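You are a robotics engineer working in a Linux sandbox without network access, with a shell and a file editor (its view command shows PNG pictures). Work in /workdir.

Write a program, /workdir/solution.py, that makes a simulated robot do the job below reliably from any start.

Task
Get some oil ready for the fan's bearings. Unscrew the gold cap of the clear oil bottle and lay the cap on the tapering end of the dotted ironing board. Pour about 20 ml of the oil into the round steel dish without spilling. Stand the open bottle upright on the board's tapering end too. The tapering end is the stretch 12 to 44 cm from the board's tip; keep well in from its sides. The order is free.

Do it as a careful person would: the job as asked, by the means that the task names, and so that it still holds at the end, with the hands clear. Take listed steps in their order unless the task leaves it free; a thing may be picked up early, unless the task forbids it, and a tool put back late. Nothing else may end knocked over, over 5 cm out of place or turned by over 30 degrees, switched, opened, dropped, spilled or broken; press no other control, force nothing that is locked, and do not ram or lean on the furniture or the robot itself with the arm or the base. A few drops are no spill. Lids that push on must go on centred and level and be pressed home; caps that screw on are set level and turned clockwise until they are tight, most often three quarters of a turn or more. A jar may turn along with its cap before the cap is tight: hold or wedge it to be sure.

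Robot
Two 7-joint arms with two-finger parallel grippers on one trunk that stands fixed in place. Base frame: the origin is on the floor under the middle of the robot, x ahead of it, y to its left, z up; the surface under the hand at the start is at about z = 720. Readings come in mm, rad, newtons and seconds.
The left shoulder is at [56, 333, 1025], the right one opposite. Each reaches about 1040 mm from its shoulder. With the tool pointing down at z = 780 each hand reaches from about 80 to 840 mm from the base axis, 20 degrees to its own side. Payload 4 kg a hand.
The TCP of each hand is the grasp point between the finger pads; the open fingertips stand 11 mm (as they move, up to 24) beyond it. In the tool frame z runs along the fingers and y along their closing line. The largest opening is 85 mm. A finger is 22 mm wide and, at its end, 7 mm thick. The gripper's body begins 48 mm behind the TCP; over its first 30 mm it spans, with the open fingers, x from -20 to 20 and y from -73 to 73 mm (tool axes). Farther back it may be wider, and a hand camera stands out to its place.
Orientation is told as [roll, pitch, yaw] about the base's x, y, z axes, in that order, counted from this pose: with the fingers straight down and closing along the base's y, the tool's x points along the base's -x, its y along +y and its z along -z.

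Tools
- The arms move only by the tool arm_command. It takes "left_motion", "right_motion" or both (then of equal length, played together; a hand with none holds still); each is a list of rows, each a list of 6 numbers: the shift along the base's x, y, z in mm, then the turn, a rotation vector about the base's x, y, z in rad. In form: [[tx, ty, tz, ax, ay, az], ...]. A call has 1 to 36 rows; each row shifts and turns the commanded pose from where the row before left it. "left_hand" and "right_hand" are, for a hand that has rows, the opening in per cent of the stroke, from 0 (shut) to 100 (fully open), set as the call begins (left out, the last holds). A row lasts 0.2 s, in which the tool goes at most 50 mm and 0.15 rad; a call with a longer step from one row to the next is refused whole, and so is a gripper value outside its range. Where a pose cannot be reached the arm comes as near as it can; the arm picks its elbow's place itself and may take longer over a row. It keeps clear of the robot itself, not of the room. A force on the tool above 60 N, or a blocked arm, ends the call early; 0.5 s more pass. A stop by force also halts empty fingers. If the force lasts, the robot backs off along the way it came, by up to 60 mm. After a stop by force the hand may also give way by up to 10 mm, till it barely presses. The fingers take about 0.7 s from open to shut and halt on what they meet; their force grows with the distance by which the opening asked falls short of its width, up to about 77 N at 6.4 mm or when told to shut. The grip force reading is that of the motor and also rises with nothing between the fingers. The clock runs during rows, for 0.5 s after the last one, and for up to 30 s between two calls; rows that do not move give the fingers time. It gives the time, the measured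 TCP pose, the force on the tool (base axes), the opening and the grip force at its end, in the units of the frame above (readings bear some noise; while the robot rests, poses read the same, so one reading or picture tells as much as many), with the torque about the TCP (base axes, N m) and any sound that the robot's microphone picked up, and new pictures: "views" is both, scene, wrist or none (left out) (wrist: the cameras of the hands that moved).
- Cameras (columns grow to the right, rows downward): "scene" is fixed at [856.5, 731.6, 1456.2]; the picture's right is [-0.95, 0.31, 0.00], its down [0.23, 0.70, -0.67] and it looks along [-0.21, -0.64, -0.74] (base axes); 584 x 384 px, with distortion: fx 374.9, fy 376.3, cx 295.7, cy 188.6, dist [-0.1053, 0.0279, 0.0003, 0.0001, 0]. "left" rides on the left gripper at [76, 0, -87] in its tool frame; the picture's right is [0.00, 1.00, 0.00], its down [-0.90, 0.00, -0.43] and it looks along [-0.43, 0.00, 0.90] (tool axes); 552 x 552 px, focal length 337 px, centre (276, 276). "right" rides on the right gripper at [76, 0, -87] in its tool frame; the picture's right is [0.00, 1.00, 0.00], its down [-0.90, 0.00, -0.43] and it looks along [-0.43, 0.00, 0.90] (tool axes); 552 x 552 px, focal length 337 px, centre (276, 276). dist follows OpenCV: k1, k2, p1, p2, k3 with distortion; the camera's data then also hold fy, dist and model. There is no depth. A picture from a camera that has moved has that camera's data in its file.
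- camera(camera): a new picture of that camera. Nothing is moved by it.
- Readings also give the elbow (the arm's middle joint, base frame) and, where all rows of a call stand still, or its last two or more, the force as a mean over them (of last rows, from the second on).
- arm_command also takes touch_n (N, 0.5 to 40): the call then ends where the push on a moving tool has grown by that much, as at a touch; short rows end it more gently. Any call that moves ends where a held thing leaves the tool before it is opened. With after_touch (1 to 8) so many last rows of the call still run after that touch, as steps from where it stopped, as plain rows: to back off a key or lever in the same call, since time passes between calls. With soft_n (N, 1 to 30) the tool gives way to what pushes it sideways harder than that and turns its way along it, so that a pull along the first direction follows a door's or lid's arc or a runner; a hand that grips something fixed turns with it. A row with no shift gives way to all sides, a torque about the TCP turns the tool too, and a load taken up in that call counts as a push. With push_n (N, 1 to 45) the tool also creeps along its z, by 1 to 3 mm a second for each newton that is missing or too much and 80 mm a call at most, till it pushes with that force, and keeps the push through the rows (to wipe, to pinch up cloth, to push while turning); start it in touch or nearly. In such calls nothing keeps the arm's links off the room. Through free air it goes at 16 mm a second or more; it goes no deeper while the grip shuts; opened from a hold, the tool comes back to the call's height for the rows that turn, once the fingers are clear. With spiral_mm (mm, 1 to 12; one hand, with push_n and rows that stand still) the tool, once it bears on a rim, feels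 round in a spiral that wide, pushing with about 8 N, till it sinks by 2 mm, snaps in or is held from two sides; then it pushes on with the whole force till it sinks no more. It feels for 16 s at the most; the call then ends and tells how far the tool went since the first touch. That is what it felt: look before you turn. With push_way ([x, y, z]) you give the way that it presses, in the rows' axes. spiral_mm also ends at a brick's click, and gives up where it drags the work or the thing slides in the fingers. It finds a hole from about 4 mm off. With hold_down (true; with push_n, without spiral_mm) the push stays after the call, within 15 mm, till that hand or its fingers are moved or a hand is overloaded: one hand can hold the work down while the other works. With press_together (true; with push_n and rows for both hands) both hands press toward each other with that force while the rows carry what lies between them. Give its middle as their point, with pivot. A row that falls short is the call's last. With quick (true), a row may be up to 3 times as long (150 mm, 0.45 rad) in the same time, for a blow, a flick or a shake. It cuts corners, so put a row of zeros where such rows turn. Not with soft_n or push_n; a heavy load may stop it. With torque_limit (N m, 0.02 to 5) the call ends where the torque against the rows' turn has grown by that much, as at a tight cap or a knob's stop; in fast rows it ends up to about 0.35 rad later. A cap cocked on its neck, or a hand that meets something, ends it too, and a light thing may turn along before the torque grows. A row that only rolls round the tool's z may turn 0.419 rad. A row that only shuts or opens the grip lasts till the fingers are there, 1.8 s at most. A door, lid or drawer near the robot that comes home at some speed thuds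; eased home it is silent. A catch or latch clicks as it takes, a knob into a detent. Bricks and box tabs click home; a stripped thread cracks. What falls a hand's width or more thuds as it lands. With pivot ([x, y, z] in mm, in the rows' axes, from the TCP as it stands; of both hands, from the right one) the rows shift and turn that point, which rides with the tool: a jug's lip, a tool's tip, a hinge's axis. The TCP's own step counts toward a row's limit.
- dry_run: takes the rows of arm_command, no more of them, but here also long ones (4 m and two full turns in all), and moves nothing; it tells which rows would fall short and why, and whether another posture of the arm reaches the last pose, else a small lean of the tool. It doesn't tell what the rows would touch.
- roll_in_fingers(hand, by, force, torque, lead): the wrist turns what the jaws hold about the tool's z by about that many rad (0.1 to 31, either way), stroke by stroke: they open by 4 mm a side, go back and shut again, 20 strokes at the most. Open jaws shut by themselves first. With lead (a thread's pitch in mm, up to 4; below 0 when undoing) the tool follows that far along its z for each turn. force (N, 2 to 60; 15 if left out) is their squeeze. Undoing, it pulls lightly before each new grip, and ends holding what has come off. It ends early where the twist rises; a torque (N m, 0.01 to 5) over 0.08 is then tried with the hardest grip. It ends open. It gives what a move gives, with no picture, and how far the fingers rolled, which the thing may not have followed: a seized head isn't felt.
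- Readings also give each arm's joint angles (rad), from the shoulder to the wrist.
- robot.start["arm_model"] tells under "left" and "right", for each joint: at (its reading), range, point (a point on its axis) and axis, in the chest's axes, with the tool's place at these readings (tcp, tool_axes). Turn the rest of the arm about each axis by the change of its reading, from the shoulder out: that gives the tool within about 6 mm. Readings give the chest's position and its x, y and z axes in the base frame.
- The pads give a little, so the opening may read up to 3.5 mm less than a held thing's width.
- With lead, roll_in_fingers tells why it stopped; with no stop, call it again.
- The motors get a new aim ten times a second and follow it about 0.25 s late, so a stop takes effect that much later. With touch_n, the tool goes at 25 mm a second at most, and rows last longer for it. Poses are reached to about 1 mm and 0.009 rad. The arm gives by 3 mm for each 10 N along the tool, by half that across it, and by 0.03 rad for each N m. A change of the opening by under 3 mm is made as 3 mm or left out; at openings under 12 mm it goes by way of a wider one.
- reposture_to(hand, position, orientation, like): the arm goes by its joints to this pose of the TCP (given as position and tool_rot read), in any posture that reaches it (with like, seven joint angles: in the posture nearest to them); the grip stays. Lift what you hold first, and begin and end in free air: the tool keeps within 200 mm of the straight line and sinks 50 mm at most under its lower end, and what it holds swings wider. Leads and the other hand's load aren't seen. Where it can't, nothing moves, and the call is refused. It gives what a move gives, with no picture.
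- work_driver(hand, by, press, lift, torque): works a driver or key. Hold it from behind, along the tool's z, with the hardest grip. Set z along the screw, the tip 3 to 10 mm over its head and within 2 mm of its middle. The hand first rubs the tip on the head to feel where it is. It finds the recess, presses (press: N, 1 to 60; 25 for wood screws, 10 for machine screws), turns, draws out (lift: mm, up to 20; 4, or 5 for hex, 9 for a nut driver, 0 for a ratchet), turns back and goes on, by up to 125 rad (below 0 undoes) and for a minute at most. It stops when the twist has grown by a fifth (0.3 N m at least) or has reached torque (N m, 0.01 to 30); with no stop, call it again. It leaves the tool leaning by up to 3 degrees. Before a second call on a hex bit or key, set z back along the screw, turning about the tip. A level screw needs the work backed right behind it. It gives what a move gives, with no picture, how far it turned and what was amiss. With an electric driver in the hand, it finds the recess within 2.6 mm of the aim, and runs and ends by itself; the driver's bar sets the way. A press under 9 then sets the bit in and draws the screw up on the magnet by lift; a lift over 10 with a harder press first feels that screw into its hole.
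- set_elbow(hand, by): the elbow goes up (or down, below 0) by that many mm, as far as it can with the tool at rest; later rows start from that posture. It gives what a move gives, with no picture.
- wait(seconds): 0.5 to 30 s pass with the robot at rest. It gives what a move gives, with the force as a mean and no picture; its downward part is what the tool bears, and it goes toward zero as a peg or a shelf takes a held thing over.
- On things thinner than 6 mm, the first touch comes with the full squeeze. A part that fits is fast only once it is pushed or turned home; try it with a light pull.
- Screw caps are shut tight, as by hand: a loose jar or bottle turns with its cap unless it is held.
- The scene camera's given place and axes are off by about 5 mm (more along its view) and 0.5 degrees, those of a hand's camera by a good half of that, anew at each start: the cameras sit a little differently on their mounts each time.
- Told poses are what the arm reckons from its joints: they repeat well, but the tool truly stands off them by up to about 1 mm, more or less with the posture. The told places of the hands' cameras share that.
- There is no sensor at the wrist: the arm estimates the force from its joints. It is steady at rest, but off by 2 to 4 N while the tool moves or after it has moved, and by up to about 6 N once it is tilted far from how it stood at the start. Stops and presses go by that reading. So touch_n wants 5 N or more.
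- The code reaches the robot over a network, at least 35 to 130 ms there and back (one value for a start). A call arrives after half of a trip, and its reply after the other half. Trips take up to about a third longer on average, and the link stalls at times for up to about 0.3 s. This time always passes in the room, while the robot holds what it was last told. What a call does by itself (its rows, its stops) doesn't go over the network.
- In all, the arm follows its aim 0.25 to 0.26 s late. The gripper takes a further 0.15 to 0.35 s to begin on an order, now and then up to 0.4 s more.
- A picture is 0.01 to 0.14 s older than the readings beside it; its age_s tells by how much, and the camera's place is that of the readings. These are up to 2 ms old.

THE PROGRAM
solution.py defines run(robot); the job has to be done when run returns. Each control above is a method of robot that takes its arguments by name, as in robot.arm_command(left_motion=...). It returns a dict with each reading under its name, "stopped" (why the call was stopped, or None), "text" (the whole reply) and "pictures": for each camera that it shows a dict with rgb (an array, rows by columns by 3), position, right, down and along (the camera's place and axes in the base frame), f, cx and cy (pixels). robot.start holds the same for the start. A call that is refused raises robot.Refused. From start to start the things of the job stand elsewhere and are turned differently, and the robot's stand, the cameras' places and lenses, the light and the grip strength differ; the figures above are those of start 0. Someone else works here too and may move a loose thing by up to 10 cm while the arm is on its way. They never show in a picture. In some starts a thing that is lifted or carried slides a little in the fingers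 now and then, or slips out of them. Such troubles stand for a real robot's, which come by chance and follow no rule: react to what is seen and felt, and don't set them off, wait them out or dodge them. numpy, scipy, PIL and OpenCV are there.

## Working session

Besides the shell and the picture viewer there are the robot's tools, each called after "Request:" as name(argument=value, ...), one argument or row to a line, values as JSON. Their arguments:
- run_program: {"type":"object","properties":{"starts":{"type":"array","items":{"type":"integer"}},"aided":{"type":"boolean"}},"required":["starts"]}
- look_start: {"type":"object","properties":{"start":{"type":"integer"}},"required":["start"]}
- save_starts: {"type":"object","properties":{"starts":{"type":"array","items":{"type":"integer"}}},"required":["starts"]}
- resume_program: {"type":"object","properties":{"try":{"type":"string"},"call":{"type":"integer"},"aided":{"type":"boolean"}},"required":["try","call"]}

Start 0 reads:
time_s: 0.0
left_position: [440.2, 318.6, 1050.4]
left_tool_rot: [0.0, 0.0, 0.0]
left_ft_force: [0.0, 0.0, 0.0]
left_torque: [0.0, 0.0, 0.0]
left_width: 85.1
left_grasp_force: 0.0
left_joint angles: [-0.89, 0.621, -1.553, 1.614, 0.623, 1.525, 2.447]
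left_elbow: [202.0, 523.0, 1370.9]
right_position: [530.2, -118.6, 991.5]
right_tool_rot: [0.0, 0.0, 0.0]
right_ft_force: [0.0, 0.0, 0.0]
right_torque: [0.0, 0.0, 0.0]
right_width: 85.1
right_grasp_force: 0.0
right_joint angles: [0.077, 0.611, -0.62, 1.302, 0.349, 1.337, 2.452]
right_elbow: [297.8, -318.0, 1372.0]
chest position: [0.0, 0.1, 1024.7]
chest axes: [[1.0, -0.0002, 0.0], [0.0002, 1.0, 0.0], [0.0, 0.0, 1.0]]
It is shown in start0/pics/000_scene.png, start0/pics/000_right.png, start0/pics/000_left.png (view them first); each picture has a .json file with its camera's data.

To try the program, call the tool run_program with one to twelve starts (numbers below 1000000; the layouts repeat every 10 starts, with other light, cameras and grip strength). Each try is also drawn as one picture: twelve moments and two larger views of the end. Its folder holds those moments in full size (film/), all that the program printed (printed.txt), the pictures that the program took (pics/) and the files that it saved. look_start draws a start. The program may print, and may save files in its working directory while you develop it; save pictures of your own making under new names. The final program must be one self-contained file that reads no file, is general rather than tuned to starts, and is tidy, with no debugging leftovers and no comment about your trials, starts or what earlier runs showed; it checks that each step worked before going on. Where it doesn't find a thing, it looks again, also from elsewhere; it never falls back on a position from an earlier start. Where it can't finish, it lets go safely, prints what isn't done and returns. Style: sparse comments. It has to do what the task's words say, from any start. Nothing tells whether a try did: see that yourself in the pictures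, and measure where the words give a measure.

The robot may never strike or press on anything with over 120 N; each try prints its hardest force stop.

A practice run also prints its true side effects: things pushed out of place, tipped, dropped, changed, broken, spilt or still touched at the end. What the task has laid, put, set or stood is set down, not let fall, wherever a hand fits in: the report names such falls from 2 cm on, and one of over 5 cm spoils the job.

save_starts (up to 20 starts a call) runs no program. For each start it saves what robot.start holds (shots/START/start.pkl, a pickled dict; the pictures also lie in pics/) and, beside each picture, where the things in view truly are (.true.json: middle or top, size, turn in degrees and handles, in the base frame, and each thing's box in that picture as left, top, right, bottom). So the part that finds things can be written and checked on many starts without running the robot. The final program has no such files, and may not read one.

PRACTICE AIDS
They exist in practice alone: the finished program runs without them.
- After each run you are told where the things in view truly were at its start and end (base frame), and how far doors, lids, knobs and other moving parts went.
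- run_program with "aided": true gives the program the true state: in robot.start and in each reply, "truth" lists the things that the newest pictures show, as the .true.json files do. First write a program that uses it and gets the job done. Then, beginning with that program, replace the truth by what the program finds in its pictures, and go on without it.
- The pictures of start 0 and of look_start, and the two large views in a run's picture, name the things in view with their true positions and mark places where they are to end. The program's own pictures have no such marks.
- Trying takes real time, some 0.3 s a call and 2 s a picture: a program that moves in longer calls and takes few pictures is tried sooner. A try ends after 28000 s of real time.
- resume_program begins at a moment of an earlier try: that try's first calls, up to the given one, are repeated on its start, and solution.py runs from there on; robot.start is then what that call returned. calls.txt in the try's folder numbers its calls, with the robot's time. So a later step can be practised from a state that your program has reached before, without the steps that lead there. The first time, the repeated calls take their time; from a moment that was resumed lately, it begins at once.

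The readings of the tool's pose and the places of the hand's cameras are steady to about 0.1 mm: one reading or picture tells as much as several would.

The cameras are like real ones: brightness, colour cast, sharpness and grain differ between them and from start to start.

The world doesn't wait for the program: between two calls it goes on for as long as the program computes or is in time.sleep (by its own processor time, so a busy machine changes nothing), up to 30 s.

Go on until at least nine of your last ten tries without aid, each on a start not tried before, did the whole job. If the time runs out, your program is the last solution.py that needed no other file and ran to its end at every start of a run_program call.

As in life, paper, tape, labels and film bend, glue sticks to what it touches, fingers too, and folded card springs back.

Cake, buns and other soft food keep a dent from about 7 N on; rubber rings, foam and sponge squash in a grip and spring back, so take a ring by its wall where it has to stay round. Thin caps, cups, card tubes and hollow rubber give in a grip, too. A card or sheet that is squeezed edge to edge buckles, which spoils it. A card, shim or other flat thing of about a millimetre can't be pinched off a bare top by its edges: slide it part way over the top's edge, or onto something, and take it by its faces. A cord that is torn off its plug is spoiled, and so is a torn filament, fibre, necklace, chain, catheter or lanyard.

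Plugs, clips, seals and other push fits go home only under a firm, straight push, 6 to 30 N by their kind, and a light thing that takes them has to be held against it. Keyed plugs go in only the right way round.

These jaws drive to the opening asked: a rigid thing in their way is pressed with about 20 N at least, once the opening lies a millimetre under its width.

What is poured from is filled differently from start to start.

```bash
cd /workdir; ls -laR . | head -50; cat start0/pics/*.json; nproc; free -g; python3 -c "import cv2, scipy, numpy; print(cv2.__version__, scipy.__version__, numpy.__version__)"
```

```text
.:
total 16
drwxr-xr-x  4 agent agent 4096 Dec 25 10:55 .
drwxr-xr-x 22 root  root  4096 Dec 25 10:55 ..
drwxr-xr-x  2 agent agent 4096 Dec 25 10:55 pics
drwxr-xr-x  3 agent agent 4096 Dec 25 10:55 start0

./pics:
total 8
drwxr-xr-x 2 agent agent 4096 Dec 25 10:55 .
drwxr-xr-x 4 agent agent 4096 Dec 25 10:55 ..

./start0:
total 12
drwxr-xr-x 3 agent agent 4096 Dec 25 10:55 .
drwxr-xr-x 4 agent agent 4096 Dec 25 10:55 ..
drwxr-xr-x 2 agent agent 4096 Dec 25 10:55 pics

./start0/pics:
total 1168
drwxr-xr-x 2 agent agent   4096 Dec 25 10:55 .
drwxr-xr-x 3 agent agent   4096 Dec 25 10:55 ..
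-rw-r--r-- 1 agent agent    188 Jan  1  1970 000_left.json
-rw-r--r-- 1 agent agent 441013 Jan  1  1970 000_left.png
-rw-r--r-- 1 agent agent    194 Jan  1  1970 000_right.json
-rw-r--r-- 1 agent agent 374200 Jan  1  1970 000_right.png
-rw-r--r-- 1 agent agent    273 Jan  1  1970 000_scene.json
-rw-r--r-- 1 agent agent 353466 Jan  1  1970 000_scene.png
{"position": [364.1, 319.2, 1137.8], "right": [-0.0005, 1.0, 0.001], "down": [0.9021, -0.0, 0.4314], "along": [0.4314, 0.0012, -0.9021], "f": 336.8, "cx": 276.0, "cy": 276.0, "age_s": 0.1}{"position": [453.2, -118.6, 1079.2], "right": [0.0005, 1.0, 0.0005], "down": [0.9024, -0.0006, 0.4309], "along": [0.4309, 0.0003, -0.9024], "f": 336.8, "cx": 276.0, "cy": 276.0, "age_s": 0.122}{"position": [856.5, 731.6, 1456.2], "right": [-0.9501, 0.312, 0.0], "down": [0.2308, 0.7029, -0.6728], "along": [-0.2099, -0.6392, -0.7398], "f": 374.9, "cx": 295.7, "cy": 188.6, "fy": 376.3, "dist": [-0.1053, 0.0279, 0.0003, 0.0001, 0], "model": "radial", "age_s": 0.106}2
               total        used        free      shared  buff/cache   available
Mem:               3           0           3           0           0           3
Swap:              0           0           0
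4.12.0 1.16.1 2.3.5
```

View /workdir/start0/pics/000_scene.png

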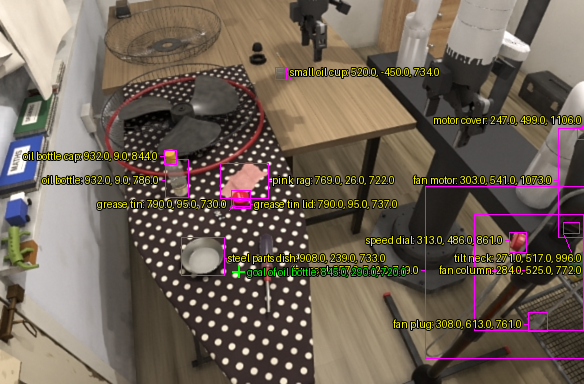

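View /workdir/start0/pics/000_right.png

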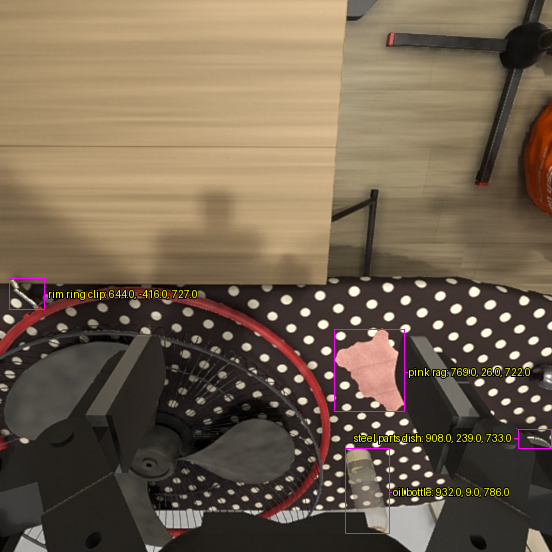

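View /workdir/start0/pics/000_left.png

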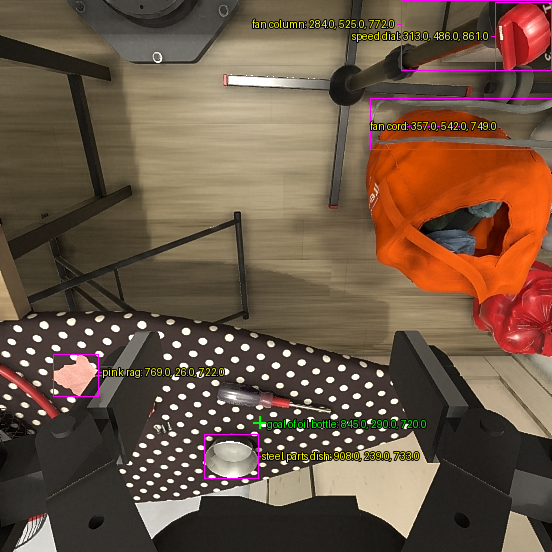

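Request:
save_starts(
  starts=[0,1,2,3,4,5,6,7,8,9,10,11,12,13,14,15,16,17,18,19],
)

```text
shots/0: start.pkl, pics/000_scene.true.json, pics/000_right.true.json, pics/000_left.true.json
shots/1: start.pkl, pics/000_scene.true.json, pics/000_right.true.json, pics/000_left.true.json
shots/2: start.pkl, pics/000_scene.true.json, pics/000_right.true.json, pics/000_left.true.json
shots/3: start.pkl, pics/000_scene.true.json, pics/000_right.true.json, pics/000_left.true.json
shots/4: start.pkl, pics/000_scene.true.json, pics/000_right.true.json, pics/000_left.true.json
shots/5: start.pkl, pics/000_scene.true.json, pics/000_right.true.json, pics/000_left.true.json
shots/6: start.pkl, pics/000_scene.true.json, pics/000_right.true.json, pics/000_left.true.json
shots/7: start.pkl, pics/000_scene.true.json, pics/000_right.true.json, pics/000_left.true.json
shots/8: start.pkl, pics/000_scene.true.json, pics/000_right.true.json, pics/000_left.true.json
shots/9: start.pkl, pics/000_scene.true.json, pics/000_right.true.json, pics/000_left.true.json
shots/10: start.pkl, pics/000_scene.true.json, pics/000_right.true.json, pics/000_left.true.json
shots/11: start.pkl, pics/000_scene.true.json, pics/000_right.true.json, pics/000_left.true.json
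shots/12: start.pkl, pics/000_scene.true.json, pics/000_right.true.json, pics/000_left.true.json
shots/13: start.pkl, pics/000_scene.true.json, pics/000_right.true.json, pics/000_left.true.json
shots/14: start.pkl, pics/000_scene.true.json, pics/000_right.true.json, pics/000_left.true.json
shots/15: start.pkl, pics/000_scene.true.json, pics/000_right.true.json, pics/000_left.true.json
shots/16: start.pkl, pics/000_scene.true.json, pics/000_right.true.json, pics/000_left.true.json
shots/17: start.pkl, pics/000_scene.true.json, pics/000_right.true.json, pics/000_left.true.json
start 18: the simulator could not run this start; take another
shots/19: start.pkl, pics/000_scene.true.json, pics/000_right.true.json, pics/000_left.true.json
```

Request:
look_start(
  start=1,
)

```text
time_s: 0.0
left_position: [467.7, 277.2, 1048.0]
left_tool_rot: [0.0, -0.004, 0.0]
left_ft_force: [0.0, 0.0, 0.0]
left_torque: [0.0, 0.0, 0.0]
left_width: 85.3
left_grasp_force: 0.1
left_joint angles: [-0.621, 0.464, -1.14, 1.536, 0.426, 1.412, 2.597]
left_elbow: [204.0, 444.1, 1404.0]
right_position: [512.3, -181.0, 1031.7]
right_tool_rot: [0.0, 0.0, -0.002]
right_ft_force: [0.0, 0.0, 0.0]
right_torque: [0.0, 0.0, 0.0]
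right_width: 85.3
right_grasp_force: 0.1
right_joint angles: [-0.178, 0.545, -0.843, 1.356, 0.401, 1.415, 2.487]
right_elbow: [269.0, -374.7, 1386.8]
chest position: [-0.1, 0.2, 1024.7]
chest axes: [[1.0, -0.0002, 0.0], [0.0002, 1.0, 0.0], [0.0, 0.0, 1.0]]
pictures: runs/002_start1/pics/000_scene.png, runs/002_start1/pics/000_right.png, runs/002_start1/pics/000_left.png
```

```bash
cd /workdir; ls shots/0 shots/0/pics; cat shots/0/pics/000_scene.true.json; echo; python3 -c "
import pickle
d=pickle.load(open('shots/0/start.pkl','rb'))
for k,v in d.items():
    if k=='pictures':
        for c,p in v.items(): print(c,{a:(b if a!='rgb' else b.shape) for a,b in p.items()})
    else: print(k,repr(v))
"
```

```text
shots/0:
pics
start.pkl

shots/0/pics:
000_left.json
000_left.png
000_left.true.json
000_right.json
000_right.png
000_right.true.json
000_scene.json
000_scene.png
000_scene.true.json
{"time_s": 0.0, "things": [{"name": "oil bottle", "centre": [932.0, 9.0, 786.0], "size": [39.0, 39.0, 133.0], "yaw": 148.0, "tilt": 0, "foot_top_z": [720.0, 853.0], "box": [165, 159, 188, 197]}, {"name": "ironing board nose", "top": [845.0, 290.0, 720.0], "size": [340.0, 200.0], "yaw": -90.0}, {"name": "steel parts dish", "centre": [908.0, 239.0, 733.0], "size": [94.0, 92.0, 25.0], "yaw": -128.0, "tilt": 0, "foot_top_z": [720.0, 745.0], "box": [181, 237, 224, 275]}, {"name": "fan motor", "centre": [303.0, 541.0, 1073.0], "handles": [[303.0, 541.0, 1074.0]], "moves": "turns", "axis": [0.34, 0.25, 0.91], "pivot": [287.0, 529.0, 1083.0], "now": -0.0, "shut_open": [-42.0, 42.0], "box": [558, 128, 598, 237]}, {"name": "tilt neck", "centre": [271.0, 517.0, 996.0], "handles": [[260.0, 509.0, 1012.0]], "moves": "turns", "axis": [-0.6, 0.8, 0.0], "pivot": [283.0, 526.0, 969.0], "now": 25.0, "shut_open":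 [0.0, 25.0], "box": [563, 222, 579, 233]}, {"name": "motor cover", "centre": [247.0, 499.0, 1106.0], "size": [126.0, 126.0, 32.0], "yaw": -53.0, "tilt": 65, "foot_top_z": [1042.0, 1170.0], "box": [577, 127, 598, 139]}, {"name": "speed dial", "centre": [313.0, 486.0, 861.0], "handles": [[315.0, 483.0, 861.0]], "moves": "turns", "axis": [-0.6, 0.8, 0.0], "pivot": [309.0, 492.0, 861.0], "now": 0.0, "shut_open": [0.0, 135.0], "box": [509, 232, 526, 252]}, {"name": "fan column", "centre": [284.0, 525.0, 772.0], "handles": [[283.0, 526.0, 699.0]], "moves": "slides", "axis": [0.0, 0.0, 1.0], "now": -0.0, "shut_open": [-100.0, 150.0], "box": [474, 214, 583, 330]}, {"name": "fan cord", "centre": [357.0, 542.0, 749.0], "corners": [[406.0, 516.0, 454.0], [309.0, 615.0, 1004.0], [306.0, 612.0, 830.0], [403.0, 515.0, 421.0]], "top_z": 1112.0, "box": [425, 186, 599, 358]}, {"name": "pink rag", "centre": [769.0, 26.0, 722.0], "corners": [[835.0, 40.0, 720.0], [801.0, 91.0, 720.0], [694.0, 15.0, 720.0], [745.0, -42.0, 721.0]], "top_z": 728.0, "own_corners": [[694.0, 15.0, 720.0], [745.0, -42.0, 721.0], [835.0, 40.0, 720.0], [801.0, 91.0, 720.0]], "lies_open": 1.0, "box": [220, 163, 268, 198]}, {"name": "rim ring clip", "centre": [644.0, -416.0, 727.0], "handles": [[629.0, -425.0, 727.0]], "moves": "turns", "axis": [0.0, 0.0, -1.0], "pivot": [657.0, -406.0, 727.0], "now": 80.0, "shut_open": [0.0, 80.0]}, {"name": "grease tin lid", "centre": [790.0, 95.0, 737.0], "size": [45.0, 45.0, 11.0], "yaw": -90.0, "tilt": 1, "foot_top_z": [731.0, 743.0], "box": [231, 190, 250, 206]}, {"name": "small oil cup", "centre": [520.0, -450.0, 734.0], "size": [40.0, 39.0, 28.0], "yaw": -90.0, "tilt": 0, "foot_top_z": [720.0, 748.0], "box": [275, 67, 286, 79]}, {"name": "grease tin", "centre": [790.0, 95.0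, 730.0], "size": [43.0, 43.0, 19.0], "yaw": -90.0, "tilt": 1, "foot_top_z": [720.0, 740.0], "box": [233, 200, 250, 208]}, {"name": "fan plug", "centre": [308.0, 613.0, 761.0], "size": [34.0, 15.0, 65.0], "yaw": -160.0, "tilt": 1, "foot_top_z": [728.0, 794.0], "box": [528, 312, 547, 331]}, {"name": "oil bottle cap", "centre": [932.0, 9.0, 844.0], "size": [25.0, 25.0, 24.0], "yaw": 148.0, "tilt": 0, "foot_top_z": [832.0, 856.0], "box": [164, 150, 176, 164]}]}
stopped None
text 'time_s: 0.0\nleft_position: [440.2, 318.6, 1050.4]\nleft_tool_rot: [0.0, 0.0, 0.0]\nleft_ft_force: [0.0, 0.0, 0.0]\nleft_torque: [0.0, 0.0, 0.0]\nleft_width: 85.1\nleft_grasp_force: 0.0\nleft_joint angles: [-0.89, 0.621, -1.553, 1.614, 0.623, 1.525, 2.447]\nleft_elbow: [202.0, 523.0, 1370.9]\nright_position: [530.2, -118.6, 991.5]\nright_tool_rot: [0.0, 0.0, 0.0]\nright_ft_force: [0.0, 0.0, 0.0]\nright_torque: [0.0, 0.0, 0.0]\nright_width: 85.1\nright_grasp_force: 0.0\nright_joint angles: [0.077, 0.611, -0.62, 1.302, 0.349, 1.337, 2.452]\nright_elbow: [297.8, -318.0, 1372.0]\nchest position: [0.0, 0.1, 1024.7]\nchest axes: [[1.0, -0.0002, 0.0], [0.0002, 1.0, 0.0], [0.0, 0.0, 1.0]]'
time_s 0.0
left_position [440.2, 318.6, 1050.4]
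left_tool_rot [0.0, 0.0, 0.0]
left_ft_force [0.0, 0.0, 0.0]
left_torque [0.0, 0.0, 0.0]
left_width 85.1
left_grasp_force 0.0
left_joint angles [-0.89, 0.621, -1.553, 1.614, 0.623, 1.525, 2.447]
left_elbow [202.0, 523.0, 1370.9]
right_position [530.2, -118.6, 991.5]
right_tool_rot [0.0, 0.0, 0.0]
right_ft_force [0.0, 0.0, 0.0]
right_torque [0.0, 0.0, 0.0]
right_width 85.1
right_grasp_force 0.0
right_joint angles [0.077, 0.611, -0.62, 1.302, 0.349, 1.337, 2.452]
right_elbow [297.8, -318.0, 1372.0]
chest position [0.0, 0.1, 1024.7]
chest axes [[1.0, -0.0002, 0.0], [0.0002, 1.0, 0.0], [0.0, 0.0, 1.0]]
scene {'position': array([ 856.5,  731.6, 1456.2]), 'right': array([-0.9501,  0.312 ,  0.    ]), 'down': array([ 0.2308,  0.7029, -0.6728]), 'along': array([-0.2099, -0.6392, -0.7398]), 'f': 374.9, 'cx': 295.7, 'cy': 188.6, 'fy': 376.3, 'dist': array([-1.053e-01,  2.790e-02,  3.000e-04,  1.000e-04,  0.000e+00]), 'model': 'radial', 'age_s': 0.106, 'rgb': (384, 584, 3)}
right {'position': array([ 453.2, -118.6, 1079.2]), 'right': array([5.e-04, 1.e+00, 5.e-04]), 'down': array([ 9.024e-01, -6.000e-04,  4.309e-01]), 'along': array([ 4.309e-01,  3.000e-04, -9.024e-01]), 'f': 336.8, 'cx': 276.0, 'cy': 276.0, 'age_s': 0.122, 'rgb': (552, 552, 3)}
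left {'position': array([ 364.1,  319.2, 1137.8]), 'right': array([-5.e-04,  1.e+00,  1.e-03]), 'down': array([ 0.9021, -0.    ,  0.4314]), 'along': array([ 0.4314,  0.0012, -0.9021]), 'f': 336.8, 'cx': 276.0, 'cy': 276.0, 'age_s': 0.1, 'rgb': (552, 552, 3)}
arm_model {'left': {'at': [-0.88942, 0.62134, -1.55369, 1.61513, 0.62308, 1.52472, 2.44765], 'range': [[-3.05433, 3.05433], [-2.19911, 2.19911], [-3.05433, 3.05433], [0.03491, 2.53073], [-3.05433, 3.05433], [-2.04204, 2.04204], [-3.05433, 3.05433]], 'point': [[60.0, 330.0, -128.4], [55.8, 333.4, 0.0], [128.0, 432.5, 171.1], [202.0, 523.5, 345.8], [358.9, 386.4, 340.0], [440.2, 318.6, 335.1], [440.3, 318.6, 167.6]], 'axis': [[0.0, 0.0, -1.0], [-0.7767, 0.6299, 0.0], [0.3667, 0.4521, 0.8131], [0.4988, 0.6422, -0.582], [0.7684, -0.6384, -0.046], [0.6391, 0.7691, 0.0012], [0.0008, 0.0008, -1.0]], 'slides': [False, False, False, False, False, False, False], 'tcp': [440.4, 318.8, 25.6], 'tool_axes': [[-1.0, -0.0007, -0.0008], [-0.0007, 1.0, 0.0008], [0.0008, 0.0008, -1.0]]}, 'right': {'at': [0.0761, 0.61017, -0.61959, 1.30184, 0.34907, 1.3364, 2.45201], 'range': [[-3.05433, 3.05433], [-2.19911, 2.19911], [-3.05433, 3.05433], [0.03491, 2.53073], [-3.05433, 3.05433], [-2.04204, 2.04204], [-3.05433, 3.05433]], 'point': [[60.0, -330.0, -128.4], [60.4, -335.4, 0.0], [181.1, -332.5, 172.4], [297.9, -318.4, 346.9], [450.9, -184.5, 300.7], [530.3, -118.8, 276.1], [530.2, -118.7, 108.7]], 'axis': [[0.0, 0.0, 1.0], [-0.0761, 0.9971, 0.0], [-0.5714, -0.0436, -0.8195], [-0.5365, 0.7756, 0.3328], [-0.7505, -0.6187, 0.2321], [-0.6361, 0.7716, 0.0001], [-0.0001, -0.0002, 1.0]], 'slides': [False, False, False, False, False, False, False], 'tcp': [530.2, -118.6, -33.4], 'tool_axes': [[-1.0, 0.0002, -0.0001], [0.0002, 1.0, 0.0002], [0.0001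, 0.0002, -1.0]]}}
```

```bash
cd /workdir; mkdir -p dev; python3 -c "
import pickle,numpy as np,cv2
ims=[]
for s in range(10):
    d=pickle.load(open(f'shots/{s}/start.pkl','rb'))
    im=d['pictures']['scene']['rgb']; print(im.shape)
    ims.append(cv2.resize(im,(876,576),interpolation=cv2.INTER_CUBIC))
for k in range(3):
    a=ims[4*k:4*k+4]
    while len(a)<4:a.append(np.zeros_like(ims[0]))
    cv2.imwrite(f'dev/sc{k}.png',np.vstack([np.hstack(a[:2]),np.hstack(a[2:])])[...,::-1])
"
```

```text
(384, 584, 3)
(384, 584, 3)
(384, 584, 3)
(384, 584, 3)
(384, 584, 3)
(384, 584, 3)
(384, 584, 3)
(384, 584, 3)
(384, 584, 3)
(384, 584, 3)
```

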